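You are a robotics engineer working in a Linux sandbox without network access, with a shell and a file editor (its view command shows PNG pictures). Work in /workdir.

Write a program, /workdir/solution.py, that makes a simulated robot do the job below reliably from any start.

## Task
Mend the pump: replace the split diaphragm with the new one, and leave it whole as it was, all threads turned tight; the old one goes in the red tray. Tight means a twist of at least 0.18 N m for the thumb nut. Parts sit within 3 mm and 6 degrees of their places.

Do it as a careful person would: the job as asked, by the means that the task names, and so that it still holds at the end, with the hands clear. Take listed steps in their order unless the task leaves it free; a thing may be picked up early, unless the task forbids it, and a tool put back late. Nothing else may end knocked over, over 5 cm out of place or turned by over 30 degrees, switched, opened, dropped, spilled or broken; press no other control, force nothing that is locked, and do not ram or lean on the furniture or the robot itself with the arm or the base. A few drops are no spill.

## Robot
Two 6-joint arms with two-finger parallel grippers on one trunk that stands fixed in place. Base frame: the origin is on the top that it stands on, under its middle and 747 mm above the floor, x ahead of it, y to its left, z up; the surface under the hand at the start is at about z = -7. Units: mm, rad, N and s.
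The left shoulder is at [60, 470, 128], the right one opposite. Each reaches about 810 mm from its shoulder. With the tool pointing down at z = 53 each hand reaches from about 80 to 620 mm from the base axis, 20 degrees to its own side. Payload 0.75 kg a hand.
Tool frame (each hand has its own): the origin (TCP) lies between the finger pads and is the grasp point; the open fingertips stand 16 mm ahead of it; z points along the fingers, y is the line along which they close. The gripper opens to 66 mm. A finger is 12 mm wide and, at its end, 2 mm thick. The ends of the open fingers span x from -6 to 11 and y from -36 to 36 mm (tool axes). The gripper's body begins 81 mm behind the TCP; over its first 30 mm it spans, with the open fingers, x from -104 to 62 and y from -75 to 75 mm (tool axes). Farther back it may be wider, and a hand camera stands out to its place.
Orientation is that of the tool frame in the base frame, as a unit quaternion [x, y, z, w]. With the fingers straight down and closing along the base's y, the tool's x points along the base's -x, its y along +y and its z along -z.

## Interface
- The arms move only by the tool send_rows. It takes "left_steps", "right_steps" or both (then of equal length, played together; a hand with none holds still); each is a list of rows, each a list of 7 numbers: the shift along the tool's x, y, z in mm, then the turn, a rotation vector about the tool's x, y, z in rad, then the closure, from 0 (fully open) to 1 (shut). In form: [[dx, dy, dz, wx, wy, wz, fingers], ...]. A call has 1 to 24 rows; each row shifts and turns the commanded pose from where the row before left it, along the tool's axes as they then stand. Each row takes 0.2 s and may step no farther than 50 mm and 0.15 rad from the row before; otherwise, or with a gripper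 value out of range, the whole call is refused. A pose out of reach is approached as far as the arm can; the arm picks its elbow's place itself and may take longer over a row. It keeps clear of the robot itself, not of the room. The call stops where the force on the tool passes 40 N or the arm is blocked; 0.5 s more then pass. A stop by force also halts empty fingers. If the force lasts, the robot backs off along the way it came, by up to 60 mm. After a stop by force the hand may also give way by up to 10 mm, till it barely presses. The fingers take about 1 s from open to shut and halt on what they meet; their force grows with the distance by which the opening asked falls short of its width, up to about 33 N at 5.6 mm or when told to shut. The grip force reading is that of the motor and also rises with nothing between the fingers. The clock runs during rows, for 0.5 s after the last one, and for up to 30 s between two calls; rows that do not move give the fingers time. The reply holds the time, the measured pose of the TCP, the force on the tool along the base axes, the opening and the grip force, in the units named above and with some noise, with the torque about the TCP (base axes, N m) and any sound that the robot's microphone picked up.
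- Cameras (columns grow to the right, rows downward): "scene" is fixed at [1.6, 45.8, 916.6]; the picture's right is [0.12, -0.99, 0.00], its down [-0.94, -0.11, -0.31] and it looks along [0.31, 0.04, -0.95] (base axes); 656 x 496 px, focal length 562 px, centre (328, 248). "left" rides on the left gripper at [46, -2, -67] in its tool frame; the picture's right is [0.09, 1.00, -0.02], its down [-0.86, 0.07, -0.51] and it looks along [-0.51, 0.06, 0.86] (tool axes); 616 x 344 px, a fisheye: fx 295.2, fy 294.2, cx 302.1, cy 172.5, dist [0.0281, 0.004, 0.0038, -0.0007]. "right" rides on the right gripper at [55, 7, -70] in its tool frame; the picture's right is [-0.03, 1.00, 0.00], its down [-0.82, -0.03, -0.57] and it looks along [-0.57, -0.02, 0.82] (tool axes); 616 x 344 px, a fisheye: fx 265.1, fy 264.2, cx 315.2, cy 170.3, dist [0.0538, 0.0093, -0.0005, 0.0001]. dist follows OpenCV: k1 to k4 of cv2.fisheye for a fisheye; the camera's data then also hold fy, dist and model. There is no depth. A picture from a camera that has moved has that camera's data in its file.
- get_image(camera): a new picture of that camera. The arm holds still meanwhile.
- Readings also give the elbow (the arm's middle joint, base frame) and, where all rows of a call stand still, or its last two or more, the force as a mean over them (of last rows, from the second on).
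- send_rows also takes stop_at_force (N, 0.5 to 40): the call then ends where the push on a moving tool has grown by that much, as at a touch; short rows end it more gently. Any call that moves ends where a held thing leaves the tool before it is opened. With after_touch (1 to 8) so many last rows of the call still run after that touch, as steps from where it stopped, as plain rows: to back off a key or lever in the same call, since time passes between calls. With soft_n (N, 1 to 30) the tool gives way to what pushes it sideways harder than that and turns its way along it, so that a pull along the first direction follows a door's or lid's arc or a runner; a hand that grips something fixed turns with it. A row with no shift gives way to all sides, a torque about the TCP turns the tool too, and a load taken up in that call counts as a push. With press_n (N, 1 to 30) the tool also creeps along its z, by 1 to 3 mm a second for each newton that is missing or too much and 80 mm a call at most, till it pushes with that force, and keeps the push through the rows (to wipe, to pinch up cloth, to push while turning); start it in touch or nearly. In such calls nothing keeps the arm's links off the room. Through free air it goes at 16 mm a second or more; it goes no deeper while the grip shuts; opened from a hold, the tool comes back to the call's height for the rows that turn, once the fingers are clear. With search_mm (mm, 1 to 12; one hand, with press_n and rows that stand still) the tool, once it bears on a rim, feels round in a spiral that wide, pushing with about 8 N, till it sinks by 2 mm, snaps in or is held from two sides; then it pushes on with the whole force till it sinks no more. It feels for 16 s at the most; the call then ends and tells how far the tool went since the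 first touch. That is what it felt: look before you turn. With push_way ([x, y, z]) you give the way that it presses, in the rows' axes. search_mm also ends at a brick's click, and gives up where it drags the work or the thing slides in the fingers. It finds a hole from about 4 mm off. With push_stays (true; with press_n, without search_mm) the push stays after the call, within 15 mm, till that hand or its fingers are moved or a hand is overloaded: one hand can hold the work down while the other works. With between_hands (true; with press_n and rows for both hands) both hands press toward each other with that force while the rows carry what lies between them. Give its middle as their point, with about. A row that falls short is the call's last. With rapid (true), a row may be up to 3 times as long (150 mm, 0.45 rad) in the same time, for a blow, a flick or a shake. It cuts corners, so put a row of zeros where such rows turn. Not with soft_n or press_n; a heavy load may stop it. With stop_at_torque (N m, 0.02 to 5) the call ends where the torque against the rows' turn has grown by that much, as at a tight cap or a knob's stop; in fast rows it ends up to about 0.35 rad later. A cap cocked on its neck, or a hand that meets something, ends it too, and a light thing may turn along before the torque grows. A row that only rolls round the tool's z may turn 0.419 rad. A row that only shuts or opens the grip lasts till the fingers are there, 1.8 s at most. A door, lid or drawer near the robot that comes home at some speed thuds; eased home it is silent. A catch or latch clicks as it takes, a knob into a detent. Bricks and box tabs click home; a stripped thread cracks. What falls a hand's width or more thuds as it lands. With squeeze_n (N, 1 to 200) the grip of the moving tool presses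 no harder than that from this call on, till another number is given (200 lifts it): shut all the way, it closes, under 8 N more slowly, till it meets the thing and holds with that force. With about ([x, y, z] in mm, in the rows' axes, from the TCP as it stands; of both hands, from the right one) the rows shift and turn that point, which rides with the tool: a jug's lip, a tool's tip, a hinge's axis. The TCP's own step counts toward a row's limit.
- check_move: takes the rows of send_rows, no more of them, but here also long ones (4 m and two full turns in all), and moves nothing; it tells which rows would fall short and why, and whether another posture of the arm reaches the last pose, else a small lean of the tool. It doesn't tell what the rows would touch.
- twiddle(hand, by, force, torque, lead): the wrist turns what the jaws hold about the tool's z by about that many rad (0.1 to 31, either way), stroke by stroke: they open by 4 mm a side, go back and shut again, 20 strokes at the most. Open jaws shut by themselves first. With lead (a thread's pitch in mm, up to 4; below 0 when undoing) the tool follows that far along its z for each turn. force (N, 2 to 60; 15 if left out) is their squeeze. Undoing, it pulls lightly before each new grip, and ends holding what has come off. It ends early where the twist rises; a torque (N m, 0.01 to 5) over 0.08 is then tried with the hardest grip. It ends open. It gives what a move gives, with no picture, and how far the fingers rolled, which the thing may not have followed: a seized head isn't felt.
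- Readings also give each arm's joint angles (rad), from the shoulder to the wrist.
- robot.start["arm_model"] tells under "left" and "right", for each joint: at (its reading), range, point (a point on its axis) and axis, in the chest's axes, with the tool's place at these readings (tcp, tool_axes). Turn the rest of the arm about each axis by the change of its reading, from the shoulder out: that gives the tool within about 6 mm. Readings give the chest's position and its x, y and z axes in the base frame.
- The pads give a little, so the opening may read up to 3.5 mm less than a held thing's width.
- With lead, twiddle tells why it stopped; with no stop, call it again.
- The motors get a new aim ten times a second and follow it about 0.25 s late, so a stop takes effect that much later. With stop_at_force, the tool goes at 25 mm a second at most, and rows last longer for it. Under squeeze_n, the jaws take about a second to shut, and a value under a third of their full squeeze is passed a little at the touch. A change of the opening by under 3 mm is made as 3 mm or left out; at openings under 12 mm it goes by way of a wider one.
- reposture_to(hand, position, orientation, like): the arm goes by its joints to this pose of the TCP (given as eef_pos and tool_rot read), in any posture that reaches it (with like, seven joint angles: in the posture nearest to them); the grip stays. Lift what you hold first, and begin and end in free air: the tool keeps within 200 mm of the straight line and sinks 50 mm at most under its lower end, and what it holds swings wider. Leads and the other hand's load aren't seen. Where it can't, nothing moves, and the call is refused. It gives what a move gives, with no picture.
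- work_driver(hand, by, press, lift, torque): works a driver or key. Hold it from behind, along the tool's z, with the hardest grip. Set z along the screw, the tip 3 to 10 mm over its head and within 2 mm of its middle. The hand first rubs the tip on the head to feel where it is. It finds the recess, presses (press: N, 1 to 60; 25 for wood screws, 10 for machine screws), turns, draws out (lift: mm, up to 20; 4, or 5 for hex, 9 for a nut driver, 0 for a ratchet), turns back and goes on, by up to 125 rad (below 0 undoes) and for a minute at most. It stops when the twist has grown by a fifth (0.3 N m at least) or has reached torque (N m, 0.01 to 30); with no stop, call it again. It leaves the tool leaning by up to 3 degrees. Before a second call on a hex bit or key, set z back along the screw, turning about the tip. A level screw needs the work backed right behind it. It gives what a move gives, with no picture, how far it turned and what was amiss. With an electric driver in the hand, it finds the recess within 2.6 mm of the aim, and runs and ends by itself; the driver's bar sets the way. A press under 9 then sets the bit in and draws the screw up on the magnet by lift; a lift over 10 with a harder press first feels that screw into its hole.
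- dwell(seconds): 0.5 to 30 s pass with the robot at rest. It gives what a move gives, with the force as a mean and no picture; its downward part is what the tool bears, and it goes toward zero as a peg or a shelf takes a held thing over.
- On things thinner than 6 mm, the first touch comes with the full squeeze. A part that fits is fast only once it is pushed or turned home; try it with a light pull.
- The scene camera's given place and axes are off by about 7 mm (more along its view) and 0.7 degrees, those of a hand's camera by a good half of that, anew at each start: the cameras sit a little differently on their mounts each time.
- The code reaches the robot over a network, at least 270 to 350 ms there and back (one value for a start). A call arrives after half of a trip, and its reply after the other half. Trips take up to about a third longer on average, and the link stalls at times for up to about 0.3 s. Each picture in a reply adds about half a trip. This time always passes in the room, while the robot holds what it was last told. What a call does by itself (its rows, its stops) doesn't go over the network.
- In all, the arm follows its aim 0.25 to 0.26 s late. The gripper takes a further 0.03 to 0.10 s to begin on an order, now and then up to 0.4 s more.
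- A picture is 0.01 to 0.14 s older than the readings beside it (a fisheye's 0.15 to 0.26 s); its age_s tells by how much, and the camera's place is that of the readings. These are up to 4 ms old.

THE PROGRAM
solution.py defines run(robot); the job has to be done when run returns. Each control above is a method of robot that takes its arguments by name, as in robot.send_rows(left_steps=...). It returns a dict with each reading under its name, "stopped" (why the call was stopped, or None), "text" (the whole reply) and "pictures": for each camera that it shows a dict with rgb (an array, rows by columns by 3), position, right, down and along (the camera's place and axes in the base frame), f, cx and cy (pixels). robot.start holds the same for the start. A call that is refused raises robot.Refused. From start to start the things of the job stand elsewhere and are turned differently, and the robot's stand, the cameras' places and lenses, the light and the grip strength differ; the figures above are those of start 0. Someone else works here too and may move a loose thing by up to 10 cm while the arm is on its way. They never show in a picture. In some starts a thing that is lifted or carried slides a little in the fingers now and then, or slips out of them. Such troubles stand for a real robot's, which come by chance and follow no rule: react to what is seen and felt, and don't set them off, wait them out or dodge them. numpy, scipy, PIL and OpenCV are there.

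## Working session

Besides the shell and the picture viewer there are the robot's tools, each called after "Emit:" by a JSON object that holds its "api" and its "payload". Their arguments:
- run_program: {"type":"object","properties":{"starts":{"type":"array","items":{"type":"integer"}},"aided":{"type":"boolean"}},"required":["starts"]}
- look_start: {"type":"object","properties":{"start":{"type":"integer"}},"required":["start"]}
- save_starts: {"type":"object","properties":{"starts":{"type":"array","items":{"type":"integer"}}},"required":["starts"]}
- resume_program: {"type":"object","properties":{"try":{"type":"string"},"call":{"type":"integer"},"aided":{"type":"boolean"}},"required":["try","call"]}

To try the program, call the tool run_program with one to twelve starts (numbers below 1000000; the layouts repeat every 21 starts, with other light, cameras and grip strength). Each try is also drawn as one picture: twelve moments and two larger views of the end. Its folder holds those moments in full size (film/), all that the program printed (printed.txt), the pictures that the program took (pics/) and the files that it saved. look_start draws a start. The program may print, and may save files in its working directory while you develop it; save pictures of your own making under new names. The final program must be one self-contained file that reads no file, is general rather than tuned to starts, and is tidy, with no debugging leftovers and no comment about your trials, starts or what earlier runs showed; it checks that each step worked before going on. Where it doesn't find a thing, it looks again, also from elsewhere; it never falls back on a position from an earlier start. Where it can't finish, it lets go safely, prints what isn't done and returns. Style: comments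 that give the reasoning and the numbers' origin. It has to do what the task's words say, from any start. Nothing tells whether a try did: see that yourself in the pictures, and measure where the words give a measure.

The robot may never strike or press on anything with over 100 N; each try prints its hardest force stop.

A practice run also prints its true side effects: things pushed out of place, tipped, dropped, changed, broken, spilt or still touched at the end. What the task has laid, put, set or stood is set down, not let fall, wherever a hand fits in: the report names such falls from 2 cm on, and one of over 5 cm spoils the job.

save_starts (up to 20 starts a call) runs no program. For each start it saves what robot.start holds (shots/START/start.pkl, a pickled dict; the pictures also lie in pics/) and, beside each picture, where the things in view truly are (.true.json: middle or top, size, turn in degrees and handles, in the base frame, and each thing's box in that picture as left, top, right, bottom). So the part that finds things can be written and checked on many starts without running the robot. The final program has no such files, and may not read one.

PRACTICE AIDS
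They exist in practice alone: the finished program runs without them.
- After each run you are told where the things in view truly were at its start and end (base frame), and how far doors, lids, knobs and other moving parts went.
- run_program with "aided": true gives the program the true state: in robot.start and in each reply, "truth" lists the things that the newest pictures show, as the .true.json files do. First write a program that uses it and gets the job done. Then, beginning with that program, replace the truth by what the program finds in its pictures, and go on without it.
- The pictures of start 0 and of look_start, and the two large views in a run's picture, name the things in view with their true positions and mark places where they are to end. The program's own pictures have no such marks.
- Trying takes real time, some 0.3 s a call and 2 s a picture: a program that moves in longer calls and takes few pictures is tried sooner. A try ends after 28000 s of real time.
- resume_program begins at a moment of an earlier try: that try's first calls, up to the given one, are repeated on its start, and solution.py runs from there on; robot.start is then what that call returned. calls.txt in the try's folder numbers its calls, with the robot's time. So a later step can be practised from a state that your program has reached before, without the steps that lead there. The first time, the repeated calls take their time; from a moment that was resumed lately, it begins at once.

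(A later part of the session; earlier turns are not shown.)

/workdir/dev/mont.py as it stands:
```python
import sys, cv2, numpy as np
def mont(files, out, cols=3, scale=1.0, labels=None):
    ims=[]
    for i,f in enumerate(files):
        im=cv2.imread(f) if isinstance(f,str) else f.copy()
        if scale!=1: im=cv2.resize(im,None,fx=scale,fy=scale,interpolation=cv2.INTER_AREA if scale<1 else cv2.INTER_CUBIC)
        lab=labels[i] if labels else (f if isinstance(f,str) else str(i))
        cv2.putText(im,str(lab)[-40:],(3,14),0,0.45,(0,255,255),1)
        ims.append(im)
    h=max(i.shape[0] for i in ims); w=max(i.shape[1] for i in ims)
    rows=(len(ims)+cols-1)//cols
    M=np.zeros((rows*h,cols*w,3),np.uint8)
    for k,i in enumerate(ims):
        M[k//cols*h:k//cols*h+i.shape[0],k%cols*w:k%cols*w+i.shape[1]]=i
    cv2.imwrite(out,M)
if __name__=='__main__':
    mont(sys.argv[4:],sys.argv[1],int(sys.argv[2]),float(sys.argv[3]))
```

```bash
cd /workdir && cat src/50_arm.py
```

```text
# ---------------------------------------------------------------- the arms

JOINTS = [0, 1, 3, 4, 5, 6]        # the third of the seven readings is a fixed joint
# Half of the band within which friction holds each joint while its aim moves (rad).
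STICK = np.array([0.0025, 0.001, 0.007, 0.0025, 0.004, 0.0025])
SHOULDER = np.eye(6)[1]
STIFFNESS = np.array([43, 265, 227, 78, 37, 10.4])      # N m per rad
RUN_UP = np.array([-0.012, -0.02, -0.025, 0, 0, -0.025])   # each about twice that joint's jump
MIDDLING = np.array([0, 0.2, 1.7, 0, 1.27, 0])              # fingers down, 44 cm out
WIDEST = 66.0
EMPTY = 0.5                        # shut fingers read 0; on a squashed rubber stem, about 1.5


def pointing(yaw, lean=0.0):
    """Tool axes for fingers down and the camera looking along yaw; lean swings the tips that way."""
    return rot([0, 0, yaw]) @ rot([0, -lean, 0]) @ np.diag([-1.0, 1.0, -1.0])


def leaning(way, lean, roll):
    """Tool axes with the tips swung toward the heading `way`, then rolled about themselves."""
    return pointing(way, lean) @ rot([0, 0, -roll])


def gaps_between(some, others):
    """The least gap between each of some sets of balls and each of the others."""
    flat = others.reshape(-1, 4)
    return np.array([((cdist(balls[:, :3], flat[:, :3]) - balls[:, 3:]).min(0) - flat[:, 3])
                     .reshape(len(others), -1).min(1) for balls in some])


class Arm:
    """One arm. Poses are true ones: the readings corrected by the world's calibration."""

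    def __init__(self, robot, world, side):
        self.robot, self.world, self.side = robot, world, side
        start, model = robot.start, robot.start["arm_model"][side]
        chest = np.array(start["chest position"])
        self.zero, self.limits = np.array(model["at"])[JOINTS], np.array(model["range"])[JOINTS]
        self.pivots, self.axes = np.array(model["point"])[JOINTS] + chest, unit(np.array(model["axis"])[JOINTS])
        spins = [np.cross(np.eye(3), axis) for axis in self.axes]
        self.twists = np.array([np.pad(np.c_[K, -K @ p], ((0, 1), (0, 0))) for K, p in zip(spins, self.pivots)])
        self.home = frame(Rotation.from_matrix(np.transpose(model["tool_axes"])).as_matrix(),
                          np.array(model["tcp"]) + chest)
        self.rolling = np.eye(6)[5] * np.sign(self.axes[5, 2])
        self.take(start)
        self.stated_mount = inv(self.read) @ Picture(start, side).read
        self.closure, self.heard, self._correction = 0.0, "", (None, None)
        self.forget_aim()
        world.arms[side] = self
        # The readings err by an offset in each joint, larger in the wrist, and a shift of the foot.
        world.reset(side + " joints", [0.012, 0.012, 0.012, 0.04, 0.04, 0.045, 5, 5, 4])
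        world.reset(side + " mount", [4, 4, 5, 0.005, 0.005, 0.005])
        self.shake()

    @property
    def other(self):
        return self.world.arms["right" if self.side == "left" else "left"]

    @property
    def load(self):
        return next(iter(self.world.on(self.side)), None)

    def shake(self):
        """What the calibration leaves unexplained is new after every move."""
        self.world.reset(self.side + " play", [0.25, 0.25, 0.3, 0.002, 0.002, 0.002])

    def take(self, reply):
        side = self.side
        self.read = frame(Rotation.from_quat(reply[side + "_tool_rot"]).as_matrix(), reply[side + "_eef_pos"])
        coarse = np.array(reply[side + "_joint angles"])[JOINTS]
        # The position is read more finely than the joints, so it sharpens their angles.
        T, J = self.chain(coarse)
        self.q = coarse + J[:3].T @ np.linalg.solve(J[:3] @ J[:3].T + 3e3 * np.eye(3), self.read[:3, 3] - T[:3, 3])
        self.width = reply[side + "_grip_width"]
        self.force = np.array(reply[side + "_contact_force"])  #DEV
        self.twist = reply[side + "_wrist_torque"][2]

    def chain(self, q):
        """The tool's pose and Jacobian at joint angles q, or at each of a stack of them."""
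        angle = (q - self.zero)[..., None, None]
        turns = np.eye(4) + np.sin(angle) * self.twists + (1 - np.cos(angle)) * (self.twists @ self.twists)
        for i in range(1, 6):
            turns[..., i, :, :] = turns[..., i - 1, :, :] @ turns[..., i, :, :]
        T = turns[..., 5, :, :] @ self.home
        axes, pivots = (np.einsum("...ijk,ik->...ij", turns[..., :3, :3], v) for v in (self.axes, self.pivots))
        levers = T[..., None, :3, 3] - pivots - turns[..., :3, 3]
        return T, np.concatenate([np.cross(axes, levers), axes], -1).swapaxes(-1, -2)

    def true_chain(self, q):
        errors = self.world[self.side + " joints"]
        T, J = self.chain(q + errors[:6])
        return at(*errors[6:]) @ T, J

    def corrected(self, q, read):
        """Where the tool truly is when the joints read q and the tool's pose reads `read`."""
        key = self.world[self.side + " joints"].tobytes() + q.tobytes()
        if self._correction[0] != key:
            self._correction = key, self.true_chain(q)[0] @ inv(self.chain(q)[0])
        return self._correction[1] @ read @ from_six(self.world[self.side + " play"])

    @property
    def pose(self):
        return self.corrected(self.q, self.read)

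    @property
    def mount(self):
        return self.stated_mount @ from_six(self.world[self.side + " mount"])

    def balls(self, q, width=None):
        """The hand and forearm at a stack of joint readings, as balls in the base frame."""
        T, J = self.true_chain(np.atleast_2d(q))
        finger = FINGER_BALLS + [0, (self.width if width is None else width) / 2, 0, 0]
        hand = np.vstack([finger, finger * [1, -1, 1, 1], [*carry(self.stated_mount, [0, 0, -10]), 15], BODY_BALLS])
        places = carry(T, hand[:, :3])
        to_elbow = J[:, None, 3:, 3] * np.sign(self.axes[3] @ (self.pivots[2] - self.pivots[4]))
        places = np.hstack([places, places[:, -1:] + FOREARM[:, :1] * to_elbow])
        return np.dstack([places, np.broadcast_to(np.r_[hand[:, 3], FOREARM[:, 1]], places.shape[:2])])

    def solve(self, poses, near=None):
        """The joint readings at which the tool truly is at each pose, and which are in reach."""
        errors = self.world[self.side + " joints"]
        poses = at(*-errors[6:]) @ np.reshape(poses, (-1, 4, 4))
        if near is None:                                  # a middling posture, swung round to the pose
            near = np.tile(MIDDLING, (len(poses), 1))
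            near[:, 0] = self.bearing(poses[:, :3, 3]) * np.sign(self.axes[0, 2])
            rest = self.chain(near)[0].swapaxes(1, 2)[:, :2, :3] @ poses[:, :3, :2]
            near[:, 5] = np.arctan2(rest[:, 0, 1] - rest[:, 1, 0], rest[:, 0, 0] + rest[:, 1, 1]) * self.rolling[5]
        q = np.atleast_2d(near) + errors[:6]
        for _ in range(14):
            now, J = self.chain(q)
            miss = np.c_[(poses - now)[:, :3, 3], np.cross(now[:, :3, :3], poses[:, :3, :3], axis=1).sum(2) / 2]
            step = np.linalg.solve(J + 1e-9 * np.eye(6), miss[..., None])[..., 0]
            longest = np.abs(step).max(1)
            q = q + step / np.maximum(1, longest / 0.4)[:, None]
            if longest.max() < 1e-4:
                break
        q = wrap(q - errors[:6])
        # A nearly straight elbow or wrist makes the arm hard to aim, so those are kept bent.
        margin = np.array([0.05, 0.05, 0.05, 0.05, 0.05, 0.03])
        fits = np.all((q > self.limits[:, 0] + margin) & (q < self.limits[:, 1] - margin), 1)
        # The robot lets the gripper's rail come no nearer to the shoulder, as check_move tells.
        rail = carry(poses, BODY_BALLS[:12, :3])
        fits &= np.all((self.radius(rail) > 132) | (rail[..., 2] > 220), 1)
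        return q, fits & (longest < 1e-3) & (q[:, 2] > 0.55) & (abs(q[:, 3]) < 1.3) & (q[:, 4] > 0.3)

    def joints_for(self, T, near=None):
        q, ok = self.solve(T, near)
        if not ok[0]:
            raise Failed("a pose is out of reach")
        return q[0]

    def bearing(self, point):
        """The heading from the shoulder to a point."""
        return np.arctan2(point[..., 1] - self.pivots[0, 1], point[..., 0] - self.pivots[0, 0])

    def radius(self, point):
        """How far out from the shoulder a point is."""
        return np.linalg.norm(point[..., :2] - self.pivots[0, :2], axis=-1)

    def look(self):
        picture = self.world.photograph(self.robot, self.side)
        self.read = picture.read @ inv(self.stated_mount)
        return picture

    def slack(self, q):
        """Half of the band within which friction holds each joint; the shoulder's grows with reach."""
        return STICK + 4e-5 * self.radius(self.chain(q)[0][:3, 3]) * SHOULDER

    def lead(self, q, edge):
        """How far the aims must be ahead of q; edge is where in its band each joint is (-1 to 1)."""
        return self.bias + (edge - SHOULDER) * self.slack(q)

    def forget_aim(self):
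        """The robot has set the commanded pose to the measured one."""
        self.aim, self.bias, self.pressing = self.q.copy(), 0.01 * SHOULDER, False
        self.edge = SHOULDER - self.bias / self.slack(self.q)

    def send(self, aims, **options):
        """Plays joint aims, one row for each, or more where a row can't be that long."""
        rows, last = [], self.chain(self.aim)[0]
        for aim in aims:
            T = self.chain(aim)[0]
            step = to_six(inv(last) @ T)
            n = int(max(np.linalg.norm(step[:3]) / 49, np.linalg.norm(step[3:]) / 0.148)) + 1
            rows += [np.r_[rot(step[3:] * i / n).T @ step[:3], step[3:]] / n for i in range(n)]
            last = T
        return self.send_rows(rows, aims[-1], **options)

    def send_rows(self, rows, aim, **options):
        """Plays rows. A stop that was not asked for, or the loss of the load, fails the step."""
        for i in range(0, len(rows), 24):
            steps = {self.side + "_steps": [np.r_[row, self.closure].round(6).tolist() for row in rows[i:i + 24]]}
            if self.other.pressing:                       # rows of zeros keep its push alive
                steps[self.other.side + "_steps"] = [[0.0] * 6 + [self.other.closure]] * len(rows[i:i + 24])
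            reply = self.robot.send_rows(**steps, **options)
            self.heard += " ".join(line for line in reply["text"].splitlines() if "heard" in line)
            self.take(reply)
            self.other.take(reply)
            self.shake()
            log("call", self, dict(steps, **options), reply)  #DEV
            if reply["stopped"]:
                break
        self.aim = np.array(aim)
        for arm in (self, self.other):
            if "now the measured one" in reply["text"] or not arm.pressing and (
                    arm is not self or np.abs(arm.aim - arm.q).max() > 0.25):
                arm.forget_aim()
        if self.load and self.closure == 1 and (self.width < EMPTY or "left the tool" in (reply["stopped"] or "")):
            name, T = self.load, self.world.pose(self.load)
            self.world.put(name, "table", at(*T[:2, 3], 0, heading(T)))
            raise Failed(f"the {name} slipped out of the fingers")
        if reply["stopped"] and not options:
            raise Failed(f"the {self.side} arm was stopped: {reply['stopped']}")
        return reply

    def press(self, force):
        """Bears down with the fingertips. The aims are set off joint by joint, by torque over
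        stiffness; an aim that merely lay lower would push a leaning hand sideways as hard."""
        T, J = self.chain(self.q)
        lever = J[2] + np.cross(J[3:].T, TIP * T[:3, 2])[:, 2]
        give = -force * lever / 1000 / STIFFNESS
        self.edge = np.clip(give / 0.005, -1, 1)
        aim = self.q + give + self.lead(self.q, self.edge)
        self.pressing = True
        reply = self.send(np.linspace(self.aim, aim, 5)[[1, 2, 3, 4, 4]])
        self.pressing &= force > 0
        return reply

    def play(self, path, learn=0.6):
        """Takes the joints along a path, leading each by its friction, and learns from the miss."""
        aims, first, last, edge = [], self.q, self.q, self.edge
        for q in path:
            edge = np.where(abs(q - last) > 0.0004, np.sign(q - last), edge)
            aims.append(q + self.lead(q, edge))
            last = q
        # Left at the edge of its band a joint creeps on, so the aims ease off at the end.
        self.edge = np.clip(edge, -0.5, 0.5)
        reply = self.send(aims + [aims[-1], last + self.lead(last, self.edge)])
        if learn:
            stuck = (abs(edge) == 1) & (abs(self.q - first) < 0.3 * abs(last - first))
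            self.bias = self.bias + np.clip(learn * (last - self.q), -0.02, 0.02) + 0.001 * stuck * edge
        log("move", self, last)  #DEV
        return reply

    def route(self, poses, step):
        """Joint readings along a way through the poses that swings round the shoulder."""
        path, first = [self.q], self.pose
        for T in poses:
            ends, goal = np.array([first, T])[:, :3, 3], self.joints_for(T)
            n = int(max(np.linalg.norm(ends[1] - ends[0]) / step, np.abs(goal - path[-1])[3:].max() / 0.13)) + 1
            bearing, radius, z = np.linspace(*np.c_[self.bearing(ends), self.radius(ends), ends[:, 2]], n + 1)[1:].T
            between = np.linspace(path[-1], goal, n + 1)[1:]
            stops = self.true_chain(between)[0]
            stops[:, :3, 3] = np.c_[self.pivots[0, :2] + radius[:, None] * np.c_[np.cos(bearing), np.sin(bearing)], z]
            exact, ok = self.solve(stops, between)
            path += [*np.where((ok & (abs(exact - between)[:, 5] < 1.5))[:, None], exact, between), goal]
            first = T
        return path[1:-1]                                 # each corner is there twice, so it isn't cut

    def move(self, *poses, step=25.0, **options):
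        """A move through the poses; the end is right to within a millimetre or two."""
        return self.play(self.route(poses, step), **options)

    def downward(self, q):
        """The turn of the shoulder that lowers the tool by 1 mm."""
        return SHOULDER / -self.chain(q)[1][2, 1]

    def sink(self, depth):
        """Lowers the tool by the shoulder alone, so that no other joint jumps; returns how far it went."""
        height = self.pose[2, 3]
        self.play([self.q + part * depth * self.downward(self.q) for part in (0.3, 0.6, 1)], learn=0)
        return height - self.pose[2, 3]

    def touch_down(self, most):
        """Sinks until something bears the tool or its load."""
        gone = 0.0
        while gone < most:
            step = self.sink(4.5)
            if step < 2:
                return True
            gone += step
        return False

    def is_at(self, goal, points, side):
        miss = np.subtract(*carry(self.chain(np.array([self.q, goal]))[0], points))
        log("gap", -miss.ravel())  #DEV
        return np.hypot(miss[:, 0], miss[:, 1]).max() < side and abs(miss[:, 2].mean()) < max(side, 1.3)

    def home_in(self, goal, points, side, tries):
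        """Brings the joints to goal more finely than nudges can. A joint at rest breaks loose with a
        jump worth 2 mm, so all take the same run-up from above, until its end has been learnt."""
        T, J = self.chain(goal)
        J = J[:3] + np.cross(J[3:].T, T[:3, :3] @ points.mean(0)).T
        away = RUN_UP.copy()
        away[3:5] = np.linalg.solve(J[:2, 3:5], -J[:2] @ away)
        for _ in range(tries):
            self.play([goal + part * away for part in (0.5, 1, 1, 0.65, 0.3, 0)], learn=0.4)
            if self.is_at(goal, points, side):
                break

    def settle(self, T, within):
        """Brings the fingertips to where they would be with the tool at T."""
        goal, tips = self.joints_for(T, self.q), np.array([[0, 0, TIP]])
        if not self.is_at(goal, tips, within):
            self.home_in(goal, tips, within, 3)
            if not self.is_at(goal, tips, 4.5):           # twice a free joint's jump
                raise Failed(f"something is in the way of the {self.side} hand")

    def roll(self, angle, speed=0.4, **options):
        """Turns the last joint alone; positive is anticlockwise seen from above."""
        n = int(abs(angle) / speed) + 1
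        return self.send_rows([[0, 0, 0, 0, 0, -angle / n]] * n, self.aim + angle * self.rolling, **options)

    def open(self, width=WIDEST):
        self.closure = float(np.clip(1 - width / WIDEST, 0, 1))
        return self.send_rows(np.zeros((2, 6)), self.aim)
```

```bash
cd /workdir && grep -E "^(211|210) " runs/050_start21/out.txt | cut -c1-250; grep -B4 "out of reach" runs/050_start33/out.txt runs/050_start23/out.txt | cut -c1-270; cat src/40_world.py | sed -n 1,260p
```

```text
210 436.4s r go<reach_for 24 [246.8 -23.4 131.9] F [ -5.5 -11.7  -3.4] Mz 0.0 w 39.1 hold 15.7  
211 437.6s r go<reach_for 2 [247.1 -22.5 134. ] F [ -4.1 -11.5  -3.4] Mz 0.01 w 39.1 hold 17.3  
211       miss [ 1.2  2.  -7.7] dq [  7.1  26.4 -16.3 -18.7   9.    7.2] bias [-4.3 -5.8  9.8 11.2 -5.4 -4.3] q [1.18, 0.47, 1.22, -0.04, 1.5, 3.03]
runs/050_start33/out.txt-455 928.0s r go<set_down 16 [244.1 -78.1 121.3] F [-0.8 -1.5  0.3] Mz 0.07 w 4.8   
runs/050_start33/out.txt-455       miss [ 1.4 -0.   3.4] dq [-0.7 -6.9 -0.1 -9.9 -1.4  5.3] bias [-0.3 29.8  4.6  0.4 -5.3 -0.2] q [1.2, 0.01, 2.05, -0.29, 0.59, 0.41]
runs/050_start33/out.txt-456    see old diaphragm 0.79 |u| 0.9 at [245.9 -75.6  91. ] yaw 53.0 tilt 0.7 in right [13.8  0.1 27.6] s 1.064 | err [2.8 2.4 0.7] tilt 1 yaw 9.0
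runs/050_start33/out.txt-456    see old diaphragm 0.96 |u| 0.7 at [246.  -75.4  90.4] yaw 53.0 tilt 1.6 in right [13.9  0.1 28.3] s 1.064 | err [3.2 2.9 0.1] tilt 1 yaw 9.0
runs/050_start33/out.txt:456 # FAILED a pose is out of reach
--
runs/050_start23/out.txt-526    see cover 0.96 |u| 1.1 at [232.2  46.6   5.6] yaw -81.9 tilt 0.0 in pump [ 0.8 -0.3 12. ] s 0.992 
runs/050_start23/out.txt-527 1146.1s r move<reach_for 6 [220.4 -19.   68.2] F [-0.9 -5.4 -0.4] Mz -0.08 w 0.0   
runs/050_start23/out.txt-527       miss [ 1.3  0.3 -0. ] dq [-3.2  1.4 -2.3  2.5 -1.2 -9. ] bias [ -1.2   1.   -3.9  -0.2 -16.5  14.5] q [1.4, 0.22, 2.09, -1.26, 0.38, -1.5]
runs/050_start23/out.txt-527 # gap [-1.3 -0.2  0. ]
runs/050_start23/out.txt:527 # FAILED a pose is out of reach
# ---------------------------------------------------------------- what the robot knows

MOVED = 130.0                      # someone may move a thing by 100 mm; the rest is for doubt


class Failed(Exception):
    """A step can't be done."""


class Thing(NamedTuple):
    shape: Shape
    scaled: bool                   # whether it shares the pump's size
    parent: str
    anchor: np.ndarray


class World:
    """A Kalman filter over the arms' calibration, the parts' size and every thing's pose.

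    A thing's pose is parent * anchor * small unknown step; the parent is the table, the pump or
    a hand. Pictures update it through the edges of the shapes.
    """

    def __init__(self):
        self.x, self.doubt, self.where = np.zeros(0), np.zeros((0, 0)), {}
        self.things, self.arms, self.lost = {}, {}, set()
        self.reset("table", [6.0], -5.0)                 # the top's height, known to about 1 cm
        self.reset("size", [0.05], 1.0)                  # all pump parts share one size
        self.scene_error = np.zeros(2)                   # the shift that sets that camera right

    def remember(self):
        return self.x.copy(), self.doubt.copy(), dict(self.things)

    def recall(self, memory):
        self.x, self.doubt, self.things = (item.copy() for item in memory)

    def reset(self, name, sigma, value=0.0):
        if name not in self.where:
            n = len(sigma)
            self.where[name] = slice(len(self.x), len(self.x) + n)
            self.x, self.doubt = np.pad(self.x, (0, n)), np.pad(self.doubt, (0, n))
        s = self.where[name]
        self.doubt[s], self.doubt[:, s] = 0, 0
        self.x[s], self.doubt[s, s] = value, np.diag(np.square(sigma))

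    def __getitem__(self, name):
        return self.x[self.where[name]]

    @property
    def size(self):
        return self["size"][0]

    @property
    def table(self):
        return self["table"][0]

    def loosen(self, name, shift=0.0, lift=0.0, tilt=0.0, turn=0.0):
        """Admits that a thing may have moved, along and about its own axes."""
        s = self.where[name]
        sigma = np.r_[np.broadcast_to(shift, 2), lift, np.broadcast_to(tilt, 2), turn]
        self.doubt[s, s] += np.diag(sigma ** 2)

    def add(self, name, shape, parent, anchor, scaled=True, **doubt):
        self.things[name] = Thing(shape, scaled, parent, anchor)
        self.put(name, parent, anchor, **doubt)

    def put(self, name, parent, anchor, **doubt):
        self.things[name] = self.things[name]._replace(parent=parent, anchor=anchor)
        self.reset(name, np.zeros(6))
        self.loosen(name, **doubt)

    def hand_to(self, name, parent, **doubt):
        """Leaves a thing where it is, but lets it ride with another parent from now on."""
        anchor = inv(self.pose(parent)) @ self.pose(name)
        if parent == "pump":
            anchor[:3, 3] /= self.size
        self.put(name, parent, anchor, **doubt)

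    def on(self, parent):
        """All that rides with a parent, directly or not."""
        names = [name for name, thing in self.things.items() if thing.parent == parent]
        return names + [rider for name in names for rider in self.on(name)]

    def scale(self, name):
        return self.size if self.things[name].scaled else 1.0

    def pose(self, name):
        if name == "table":
            return frame(np.eye(3), [0, 0, self.table])
        if name in self.arms:
            return self.arms[name].pose
        thing = self.things[name]
        anchor = thing.anchor
        if thing.parent == "pump":
            anchor = frame(anchor[:3, :3], anchor[:3, 3] * self.size)
        return self.pose(thing.parent) @ anchor @ from_six(self[name])

    def photograph(self, robot, camera):
        picture = Picture(robot.get_image(camera=camera), camera)
        picture.joints = {side: arm.q for side, arm in self.arms.items()}
        log("picture", picture)  #DEV
        return picture

    def camera(self, picture):
        if picture.name == "scene":
            return at(*self.scene_error) @ picture.read
        arm = self.arms[picture.name]
        return arm.corrected(picture.joints[arm.side], picture.read @ inv(arm.stated_mount)) @ arm.mount

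    def in_view(self, picture, name):
        return self.things[name].shape, inv(self.camera(picture)) @ self.pose(name), self.scale(name)

    def _fit(self, picture, get_edges, get_transform, need, rounds):
        """One filter update from edges; kept only if the share `need` of them was found."""
        prior, active = self.x, np.flatnonzero(self.doubt.diagonal() > 0)
        root = np.zeros((len(prior), len(active)))
        root[active] = np.linalg.cholesky(self.doubt[np.ix_(active, active)] + 1e-14 * np.eye(len(active)))
        white, share = None, 0.0
        for _ in range(rounds):
            edges, around, T = get_edges(), self.x, get_transform()
            if edges["known"].sum() < 10:
                share = np.nan
                break
            X, points = carry(T, edges["point"]), np.c_[edges["point"], np.ones(len(edges["uv"]))]
            lens = np.stack([picture.project(X + step) - edges["uv"] for step in 0.01 * np.eye(3)], -1) * 100
            change = np.zeros((3, 4, len(prior)))
            for i in active:
                self.x = around + 1e-5 * (np.arange(len(prior)) == i)
                change[..., i] = (get_transform() - T)[:3] * 1e5
            flow = lens @ np.einsum("ijk,nj->nik", change @ root, points)
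            _, strength, modes = np.linalg.svd(flow.reshape(-1, len(active)), full_matrices=False)
            modes = modes[:7][strength[:7] > 1e-3].T     # a pose and a size: seven ways to move
            flow = flow @ modes
            start = None if white is None else modes.T @ white
            if start is not None:
                edges["uv"] = edges["uv"] - flow @ start
            u, left, _, support = align(picture, edges, flow, start)
            white = modes @ u
            self.x = prior + root @ white
            share = share_found(picture, edges, edges["uv"] + flow @ u)
            picture.fits.pop() if start is not None else 0  #DEV
            picture.fits.append(dict(edges, uv=edges["uv"] + flow @ u, sup=support, u=u))  #DEV
            if np.abs(flow @ (u if start is None else u - start)).max() < 2.5:
                break
        if not share >= need:
            self.x = prior
        else:
            gain = root @ modes
            self.doubt = self.doubt - gain @ (np.eye(len(u)) - left) @ gain.T
        return share

    def see(self, picture, name, need=0.5):
        """Updates what is known from one thing's edges; returns the share of them found."""
        names = list(self.things)

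        def edges():
            scene = [self.in_view(picture, other) for other in names]
            return visible_edges(picture, scene, names.index(name), self.hidden_by_arms(picture))

        def transform():
            _, T, size = self.in_view(picture, name)
            return T * [size, size, size, 1]

        plain = 0.75 if name == "old diaphragm" else 1.0     # it is nearly the table's grey
        share = self._fit(picture, edges, transform, need * plain, 3) / plain
        log("see", picture, name, share)  #DEV
        return share

    def see_whole(self, picture, name):
        """As see, but a closed pump is seen by its nuts and then its cover, whose vents look all alike."""
        outside = [part for part in (*STUDS, "cover") if part in self.on(name)]
        shares = np.array([self.see(picture, part, 0.6 if part in STUDS else 0.5) for part in outside or [name]])
        return 0.0 if np.isnan(shares).all() else np.nanmean(shares)

    def see_fingers(self, picture):
        """Finds the camera's true place on the hand from the outline of the fingers."""
        arm = self.arms[picture.name]
        ends = np.array([(FINGER[k:k + 2] + [0, arm.width / 2, 0]) * [1, side, 1]
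                         for side in (-1, 1) for k in (0, 1, 3)])
        ends[:3] = ends[:3, ::-1].copy()                 # so that all normals point outward
        t = np.linspace(0.1, 0.9, 16)[None, :, None]
        points = (ends[:, :1] + t * (ends[:, 1:] - ends[:, :1])).reshape(-1, 3)
        tangents = np.repeat(unit(ends[:, 1] - ends[:, 0]), 16, 0)

        def edges():
            uv, ahead = (picture.project(carry(inv(arm.mount), p)) for p in (points, points + tangents))
            return {"point": points, "uv": uv, "normal": unit((ahead - uv)[:, ::-1] * [1, -1]),
                    "contrast": np.tile([1.0, 0, 0], (len(uv), 1)), "known": np.ones(len(uv), bool),
                    "number": np.arange(len(uv)) // 16}

        share = self._fit(picture, edges, lambda: inv(arm.mount), 0.85, 3)
        log("see", picture, "fingers", share)  #DEV
        return share >= 0.85

    def hidden_by_arms(self, picture):
        mask = np.zeros(picture.size[::-1], np.uint8)
        if picture.name in self.arms:
            arm = self.arms[picture.name]
            corners = np.vstack([FINGER, FINGER_ROOT]) + [0, arm.width / 2, 0]
            rim = np.vstack([np.linspace(corners[i - 1], c, 8) for i, c in enumerate(corners)])
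            for side in (-1, 1):
                uv = picture.project(carry(inv(arm.mount), rim * [1, side, 1]))
                cv2.fillPoly(mask, [np.round(uv).astype(np.int32)], 1)
            mask = cv2.dilate(mask, np.ones((7, 7), np.uint8))
        picture.mask = mask  #DEV
        balls = np.vstack([self.arms[side].balls(q)[0] for side, q in picture.joints.items() if side != picture.name])
        centres = carry(inv(self.camera(picture)), balls[:, :3])

        def hidden(uv, X):
            part = np.clip(X @ centres.T / (X * X).sum(1)[:, None], 0, 1)
            behind_arm = np.linalg.norm(part[..., None] * X[:, None] - centres, axis=2) < balls[:, 3]
            return (sample(mask, uv[None])[0] > 0) | behind_arm.any(1)

        return hidden

    def distance(self, points, names):
        """How far each point is from the nearest of some things."""
        gaps = np.full(len(points), np.inf)
        for name in names:
            local = carry(inv(self.pose(name)), points) / self.scale(name)
            gaps = np.minimum(gaps, self.things[name].shape.distance(local) * self.scale(name))
        return gaps

    def room(self, balls, ignore=()):
        """The least gap between each set of balls and the table with all that stands on it."""
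        flat = balls.reshape(-1, 4)
        gaps = np.minimum(flat[:, 2] - self.table, self.distance(flat[:, :3], set(self.on("table")) - set(ignore)))
        return (gaps - flat[:, 3]).reshape(balls.shape[:2]).min(1)

    def seat(self, name):
        return self.pose("pump") @ at(*np.multiply(PARTS[name].seat, self.size))

    def in_pump(self, name):
        """Where a part's foot is in the pump, at size 1."""
        return (inv(self.pose("pump")) @ self.pose(name))[:3, 3] / self.size

    def raised(self, name):
        """How far a nut stands above the cover."""
        return self.in_pump(name)[2] - ROOF

    def thread(self, name, raised, lift):
        """Takes a nut to be on its stud, so far raised, give or take lift. Loose, it rides on the thread."""
        self.put(name, "pump", at(STUDS[name], 0, ROOF + np.clip(raised, 0, THREAD + PITCH)), shift=0.3, lift=lift)

    def candidates(self, picture, name, centre, radius, level=0.0):
        """Where its colours suggest that a thing lies: on the table or, at some level, on the pump."""
        riders, turns = self.on(name), np.radians(np.arange(-180, 180, 4))
        marks = [] if "cover" in riders else list(MARKS[name])
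        for rider in riders:
            if "cover" not in riders or rider in ("cover", *STUDS):
                x, _, z = PARTS[rider].seat
                marks.append(MARKS[rider][0] + [0, x, 0, 0, 0, z, z, 0, 0])
        if name == "leaflet":                            # it faces the robot
            turns = turns[abs(turns) < 0.7]
        elif name == "tray" or "cover" in [name] + riders:   # these look the same either way round
            turns = turns[abs(turns) < np.pi / 2]
        elif PARTS[name].is_round:
            turns = np.zeros(1)
        # The tray is all one colour and scores 0.7 or more, where an orange cloth stays under 0.4.
        plan = Plan(self, picture, [name] + riders + (["pump"] + self.on("pump") if level else []))
```

```bash
cd /workdir && python3 dev/mont.py view/a.jpg 2 0.6 runs/050_start31/ov/0007.jpg runs/050_start31/ov/0009.jpg
```

```text
(no output)
```

View /workdir/view/a.jpg

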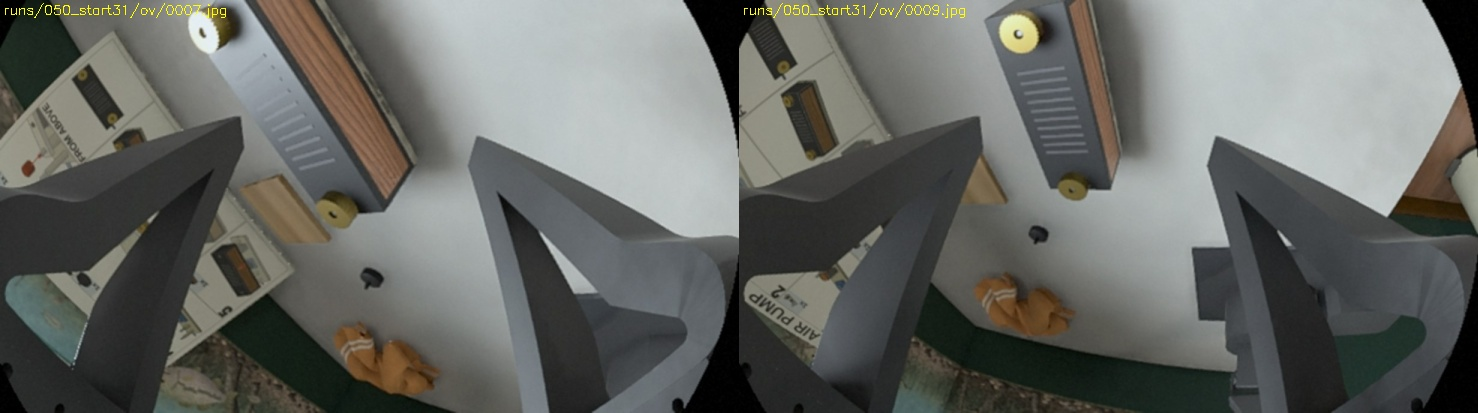

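```bash
cd /workdir && sed -n 260,360p src/40_world.py; cat src/45_search.py; cat src/30_parts.py; ls runs/050_start31/pics | head -5; ls dev
```

```text
        plan = Plan(self, picture, [name] + riders + (["pump"] + self.on("pump") if level else []))
        return plan.search(np.add(marks, [0, 0, 0, 0, 0, level, level, 0, 0]), heading(self.pose(name)) + turns,
                           centre, radius, 0.5 if name == "tray" else 0.2)

    def lay(self, name, T, shift):
        """Takes a thing to lie on the table at T, give or take shift."""
        spare = name == "new diaphragm"                  # it may lie on its board, which is 8 mm thick
        turn = 0 if name in PARTS and PARTS[name].is_round else min(0.07, 0.02 * shift)
        self.put(name, "table", at(*T[:2, 3], 3 * spare, heading(T)), shift=shift, turn=turn,
                 lift=5 if spare else 0.5 * (name != "pump"))

    def recognise(self, picture, name, near=None, shift=4.0, enough=0.7):
        """Finds a thing that lies on the table: where it was, close by, or where it has been put."""
        before, was = self.remember(), self.pose(name)
        centre = (was if near is None else near)[:2, 3]
        if name == "tray":                               # its colour places it well enough
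            T = next(self.candidates(picture, name, centre, MOVED), None)
            if T is not None:
                self.lay(name, T, shift)
            return T is not None or Plan(self, picture, [name]).filled(MARKS[name][0], was) > 0.8

        def guesses():
            yield from (None, was)
            yield from self.candidates(picture, name, centre, MOVED)

        best, kept = 0.5, before
        for rank, guess in enumerate(guesses()):
            if guess is not None:
                self.lay(name, guess, shift)
            share = self.see_whole(picture, name) - 0.04 * min(rank, 2)
            if share > best:
                best, kept = share, self.remember()
            self.recall(before)
            if best > enough:
                break
        self.recall(kept)
        return kept is not before

    def resting(self, name, R):
        """A part's pose when it is turned by R and its lowest point is at height 0."""
        return frame(R, [0, 0, -(PARTS[name].shape.points() @ R[2]).min() * self.size])

    def on_pins(self, pictures, name):
        """Whether a part is on its pins in the pump, at whatever height."""
        before, part = self.remember(), PARTS[name]
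        best, kept = 0.65, before
        for height in np.linspace(part.seat[2], part.entry, 3):
            self.put(name, "pump", at(*part.seat[:2], height), shift=1, lift=2, tilt=0.05, turn=0.02 * (not part.is_round))
            share = np.mean([np.nan_to_num(self.see(picture, name), nan=0.4) for picture in pictures])
            if share > best:
                best, kept = share, self.remember()
            self.recall(before)
        self.recall(kept)
        log("on pins", name, best, self.in_pump(name))  #DEV
        if kept is not before and np.hypot(*(self.in_pump(name) - part.seat)[:2]) > 3:
            self.hand_to(name, "table", shift=1, lift=1, tilt=0.05)      # it merely lies there
        return kept is not before

    def examine(self, pictures, name, place, level=0.0):
        """Tells how a small part lies: on its foot, askew on an edge, on its side or on its head."""
        before, is_round, mark = self.remember(), PARTS[name].is_round, MARKS[name][0]
        place = next(self.candidates(pictures[0], name, place[:2, 3], 20, level), place)
        pivot = self.size * np.array([mark[1], 0, mark[6] / 2])      # the middle of the patch that was found
        best, kept = 0.65, before
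        for tilt in (0, 0.6, np.pi / 2, 2.3, np.pi) if is_round else (0, np.pi / 2, -np.pi / 2, np.pi):
            for yaw in [0] if is_round and tilt % np.pi == 0 else np.arange(10) * np.pi / 5:
                T = self.resting(name, rot([0, 0, heading(place) + yaw]) @ rot([tilt, 0, 0]))
                T[:2, 3] = (carry(place, pivot) - carry(T, pivot))[:2]
                self.put(name, "table", at(z=level) @ T, shift=4, lift=4, tilt=0.2 * (tilt % np.pi > 0),
                         turn=0.2 * (not is_round))
                share = self.see(pictures[0], name)
                if share > 0.5:
                    share = np.mean([share] + [np.nan_to_num(self.see(other, name), nan=0.4) for other in pictures[1:]])
                    share -= 0.06 * abs(tilt) ** 0.5         # on its foot is likeliest
                if share > best:
                    best, kept = share, self.remember()
                self.recall(before)
            log("examine", name, tilt, best)  #DEV
            if best > 0.9:
                break
        self.recall(kept)
        if name == "keeper" and kept is not before:       # its outline is the same either way up
            over = frame(rot([np.pi, 0, 0]), [0, 0, mark[6] * self.size])
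            if self.hollow(pictures, self.pose(name) @ over) > self.hollow(pictures, self.pose(name)):
                self.put(name, "table", inv(self.pose("table")) @ self.pose(name) @ over, shift=1, lift=1, tilt=0.05)
        return kept is not before

    def hollow(self, pictures, T):
        """How surely there is a hole in a keeper's foot at T: it shows about half as bright as its rim."""
        evidence = 0.0
        for picture in pictures:
            view = inv(self.camera(picture)) @ T
            X = carry(view, [(0, 0, 0), (6, 0, 0), (-6, 0, 0), (0, 6, 0), (0, -6, 0)])
            middle, *rim = np.log(sample(picture.rgb, picture.project(X)[None])[0].mean(1) + DARK)
            evidence += max(unit(X[0]) @ view[:3, 2] - 0.2, 0) * (np.median(rim) - middle - 0.2)
        log("hollow", evidence)  #DEV
        return evidence


# ---------------------------------------------------------------- finding things by their colours

CELL = 2.0                                                  # mm, of maps of the table


def grid(low, high):
    return np.stack(np.meshgrid(*(np.arange(a, b, CELL) for a, b in zip(low, high)), indexing="ij"), -1)


GROUND = grid((-40, -420), (620, 660))                      # all that the hands can reach


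def tint_of(rgb):
    """Brightness and colour relative to the table's."""
    return np.log((rgb + DARK) / (np.array(PAINT["table"]) + DARK)) @ OPPONENT.T


class Plan:
    """A picture laid out as a map of the table, less what the arms and known things hide."""

    def __init__(self, world, picture, ignore=()):
        self.world, self.picture, self.view = world, picture, inv(world.camera(picture))
        uv = np.stack(np.meshgrid(*(np.arange(1.5, n, 4) for n in picture.size)), -1)
        pixels = uv.reshape(-1, 2)
        rays = picture.rays(pixels)
        depth = trace([world.in_view(picture, name) for name in world.things if name not in ignore], rays)[0]
        depth = np.minimum(depth, 3000) * (picture.inside(pixels) & ~world.hidden_by_arms(picture)(pixels, 2000 * rays))
        self.depth = cv2.resize(depth.reshape(uv.shape[:2]).astype(np.float32), tuple(picture.size),
                                interpolation=cv2.INTER_NEAREST)
        # Most of the ground between the arms is bare table, which gives the light's colour.
        colours, seen = self.flat(picture.rgb, GROUND)
        seen &= (GROUND[..., 0] < 450) & (abs(GROUND[..., 1] - 80) < 420)
        colours = colours[seen] if seen.any() else picture.rgb.reshape(-1, 3)
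        table = np.median(colours[colours.sum(1) >= np.percentile(colours.sum(1), 25)], 0) + 1
        self.tint = tint_of(cv2.GaussianBlur(picture.rgb, (0, 0), 0.8) * PAINT["table"] / table).astype(np.float32)

    def flat(self, image, places, height=0.0):
        """An image's values at places so high over the table, and whether the camera sees them."""
        X = carry(self.view, np.dstack([places, np.full(places.shape[:2], self.world.table + height)]))
        uv = np.clip(self.picture.project(X), -9, 999)
        return sample(image, uv), sample(self.depth, uv) > np.linalg.norm(X, axis=2) + 12

    def evidence(self, mark, places):
        """Two maps: how much each place looks like a mark's paint, and how little like its surroundings."""
        tint, seen = self.flat(self.tint, places, mark[6])
        wanted = tint_of(COLOURS[int(mark[7])])
        weights = np.array([0.5 if np.hypot(*wanted[1:]) > 0.3 else 1.0, 1, 1])   # a colour outlasts glare
        along = np.maximum(tint * weights @ unit(wanted * weights), 0)
        purity = along / (np.linalg.norm(tint * weights, axis=2) + 1e-6)
        like = np.minimum(along / np.linalg.norm(wanted * weights) / 0.8, 1) * purity ** 4
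        gaudy = np.clip(np.linalg.norm(tint[..., 1:], axis=2) - 0.6, 0, 0.5)       # dark folds of a cloth
        return like * seen, np.where(seen, np.maximum(like, gaudy), 0.5), seen

    def filled(self, mark, T):
        """How much of what shows of a mark at T has the mark's paint."""
        inside = grid(-0.8 * np.array(mark[3:5]), 0.8 * np.array(mark[3:5]))
        like, _, seen = self.evidence(mark, inside @ T[:2, :2].T + T[:2, 3])
        return (like > 0.5).sum() / max(seen.sum(), 0.15 * seen.size)

    def search(self, marks, headings, centre, radius, least):
        """The likeliest poses for a thing: each mark's paint inside it, and none in a ring round it."""
        cells = int(max(np.hypot(abs(m[1]) + m[3], abs(m[2]) + m[4]) + 45 for m in marks) / CELL)
        places = grid(*np.clip([np.add(centre, way * (radius + CELL * cells)) for way in (-1, 1)],
                               GROUND[0, 0], GROUND[-1, -1]))
        around = CELL * np.mgrid[-cells:cells + 1, -cells:cells + 1, :1].reshape(3, -1).T
        scores = np.zeros((len(headings),) + places.shape[:2], np.float32)
        for mark in marks:
            like, unlike, _ = np.float32(self.evidence(mark, places))
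            side = 3 + 0.5 * (mark[6] - mark[5])             # seen at a slant, its side shows too
            for score, yaw in zip(scores, headings):
                out = Shape([[*mark[:5], -999, 999, 0, 0]]).distance(carry(at(yaw=-yaw), around))
                for image, area in ((like, out < 0), (-unlike, (out > side) & (out < side + 6))):
                    score += cv2.filter2D(image, -1, area.reshape(2 * cells + 1, -1) / area.sum()) / len(marks)
        # At the map's rim any dark patch that it cuts off looks like a small thing.
        best = np.pad(scores.max(0)[12:-12, 12:-12], 12) * (np.linalg.norm(places - centre, axis=2) < radius)
        for _ in range(3):
            cell = np.unravel_index(best.argmax(), best.shape)
            if best[cell] < least:
                return
            yaw = headings[scores[:, cell[0], cell[1]].argmax()]
            log("search", best[cell], places[cell], np.degrees(yaw))  #DEV
            yield at(*places[cell], 0, yaw)
            best[np.linalg.norm(places - places[cell], axis=2) < 25] = 0

    def cluttered(self):
        """Where the ground is seen not to be bare table, and where it is seen at all."""
        tint, seen = self.flat(self.tint, GROUND)
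        return seen & ((np.linalg.norm(tint[..., 1:], axis=2) > 0.22) | (tint[..., 0] < -0.7)), seen

# ---------------------------------------------------------------- the things, in mm at size 1
# Measured from hand-camera pictures. The pump's x runs from its nozzle to its coil.

STUD_X, STUD_TOP, DECK, ROOF = 68.0, 72.0, 12.0, 61.0
FEET = np.array([61.0, 22.0])      # how far out they stand
PITCH, THREAD = 1.0, 6.2           # of the studs: rise per turn, and the length that a nut engages
STUDS = {"near nut": -STUD_X, "far nut": STUD_X}

COVER = Shape([box(-80, 80, -28.6, 28.6, 0, 49, "cover"), box(-75.5, 75.5, -29, 29, 5.5, 42.5, "wood")]
              + [disc(x, 0, 3.7, 48.9, 49.05, "black") for x in STUDS.values()]
              + [box(x - 1.25, x + 1.25, -18, 18, 49, 49.4, "vent") for x in range(-36, 37, 8)], 3.0)
NUT = Shape([disc(0, 0, 12.55, 3, 13, "brass"), disc(0, 0, 7.5, 0, 3, "brass"),
             disc(0, 0, 3.3, 12.9, 13.05, "hole"), disc(0, 0, 3.3, -0.06, -0.05, "hole")])
CHASSIS = Shape([box(37.7, 60.1, -9.3, 9.3, DECK, 48.9, "copper"), box(40, 57.7, -19.85, 19.85, DECK, 46, "iron"),
                 box(-24.9, 6.6, -15.75, 15.75, DECK, 22, "blue"), disc(-9, 0, 11, 22, 27.8, "blue"),
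                 disc(-13.5, 0, 3, 27.7, 28, "white"), disc(-4.5, 0, 3, 27.7, 28, "white"),
                 box(-79, 79, -29, 29, 4, DECK, "cream"), box(-92, -79, -3, 3, 5, 11, "blue", False),
                 disc(-45, 0, 6.4, DECK, 34, "cream"), disc(-45, 0, 3.0, 34, 52.4, "steel")]
                + [disc(x, 0, 4.5, DECK, 56.1, "cream") for x in STUDS.values()]
                + [disc(x, 0, 2.7, 56.1, 71, "steel") for x in STUDS.values()], 2.5)
KEEPER = Shape([disc(0, 0, 8, 0, 13.5, "red")])
LEVER = Shape([box(29, 41.9, -7.9, 7.9, 0, 13.7, "cover"), box(-44.5, 29, -7.9, 7.9, 0, 8, "white"),
               disc(0, 0, 3.9, 7.9, 8.05, "hole"), disc(-36, 0, 3.9, 7.9, 8.05, "hole")])
OLD, NEW = (Shape([disc(0, 0, 14.4, 0, 10.4, paint), disc(0, 0, 2.9, 10.4, 22, paint)])
            for paint in ("worn", "rubber"))
TRAY = Shape([box(-55, 55, -45, 45, 0, 4, "red", False)]
             + [box(x - 3, x + 3, -47, 47, 0, 21, "red") for x in (-54, 54)]
             + [box(-57, 57, y - 3, y + 3, 0, 21, "red") for y in (-44, 44)], 4.0)
# The leaflet is an A3 sheet that leans back at 62 degrees from its foot; here a flight of steps.
LEAFLET = Shape([box(-215, 215, 0.53 * z, 195, 0, z + 30, "cream") for z in range(0, 270, 30)])
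# The robot's pole, which leans back, and each arm's base plate and shoulder, in the base frame.
STAND = Shape([disc(0, 0, 52, 0, 60, "iron"), disc(0, 0, 38, 0, 115, "iron")]
              + [disc(15 - 0.3 * z, 0, 32, z, z + 100, "iron") for z in range(100, 600, 100)]
              + [solid for y in (-470, 470) for solid in (box(-150, 165, y - 105, y + 105, 0, 15, "iron"),
                                                          disc(60, y, 80, 0, 170, "iron"))])


class Part(NamedTuple):
    shape: Shape
    seat: tuple                    # where its foot sits in the pump
    entry: float                   # the height of its foot when it meets what it goes over
    across: float                  # its width where it is gripped
    tips: float                    # how far above its foot the fingertips are then
    holes: tuple = (0,)            # where along its x it goes over pins; round parts have one

    @property
    def is_round(self):
        return len(self.holes) == 1


PARTS = {"old diaphragm": Part(OLD, (-9, 0, 22), 28.0, 5.8, 13.0),
         "new diaphragm": Part(NEW, (-9, 0, 22), 28.0, 5.8, 13.0),      # by the stem: its body squashes
         "lever": Part(LEVER, (-9, 0, 34), 52.4, 15.8, 2.0, (-36, 0)),
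         "keeper": Part(KEEPER, (-45, 0, 42), 52.4, 16.0, 6.0),         # well above the lever, which is as wide
         "cover": Part(COVER, (0, 0, DECK), STUD_TOP - 46.2, 58.0, 33.0, (-STUD_X, STUD_X)),
         "pump": Part(CHASSIS, (0, 0, 0), 0.0, 58.0, 4.0, (-STUD_X, STUD_X)),
         **{name: Part(NUT, (x, 0, ROOF), STUD_TOP, 25.0, 3.0) for name, x in STUDS.items()}}
PUSH_FITS = ("keeper", "old diaphragm", "new diaphragm")

# Patches of colour by which each thing is first found.
MARKS = {name: part.shape.solids[[0, 2, 3] if name == "lever" else [0]] for name, part in PARTS.items()}
MARKS.update({"pump": CHASSIS.solids[:3], "tray": [box(-55, 55, -45, 45, 0, 14, "red")],
              "leaflet": [box(x - 40, x + 40, 23, 41, 20, 61, "cover") for x in (-152, 48, 150)]})

# One finger's outline in the tool frame, y counted outward from the gripping face.
FINGER = np.array([(-19.1, 4.83, -31.8), (-1.6, 0, 16.1), (8.3, 0, 16.1), (8.3, 1.8, 16.1),
                   (15.85, 18.4, -21.8)])
FINGER_ROOT = np.array([(23, 23, -30), (23, 90, -30), (-24, 90, -66), (-26, 6, -60)])
TIP = 16.0
# The hand as balls (x, y, z, radius) in the tool frame, for keeping clear of things.
FINGER_BALLS = np.array([(0.5, 2, 12.5, 3.5), (6, 2, 12.5, 3.5), (-1.5, 4, 4, 4.5), (6.5, 4, 4, 4.5),
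                         (-4, 7, -7, 6), (7.5, 7, -7, 6), (-8, 11, -21, 9), (8, 11, -21, 9),
                         (-15, 15, -43, 14), (15, 15, -43, 14)])
BODY_BALLS = np.array([(x, y, -77, 19) for x in (-6, 14) for y in (-62, -38, -13, 13, 38, 62)]
                      + [(-6, 0, -110, 36), (-52, 0, -122, 22), (-73, 0, -115, 30), (-96, 0, -108, 28),
                         (0, 0, -155, 32), (0, 0, -200, 36)])
FOREARM = np.array([(back, 34) for back in range(45, 300, 45)])     # from the wrist back; radius
WRIST = -1 - len(FOREARM)                                           # its place among an arm's balls


000_left.json
000_left.png
000_right.json
000_right.png
000_scene.json
an1.py
an10.py
an11.py
an12.py
an13.py
an14.py
an15.py
an16.py
an17.py
an18.py
an19.py
an2.py
an20.py
an21.py
an22.py
an3.py
an4.py
an5.py
an6.py
an7.py
an8.py
an9.py
build.py
cam0.py
dry.py
dryall.sh
e1.py
e2.py
e3.py
ed.py
ev.py
fake.py
gaps.py
hooks.py
kin.pkl
kin0.py
l.sh
lay.py
lib.py
lib2.py
mont.py
p_drop.py
p_reach.py
plot.py
pres.py
s.sh
slides.py
t.py
t1.py
t2.py
t3.py
t4.py
```

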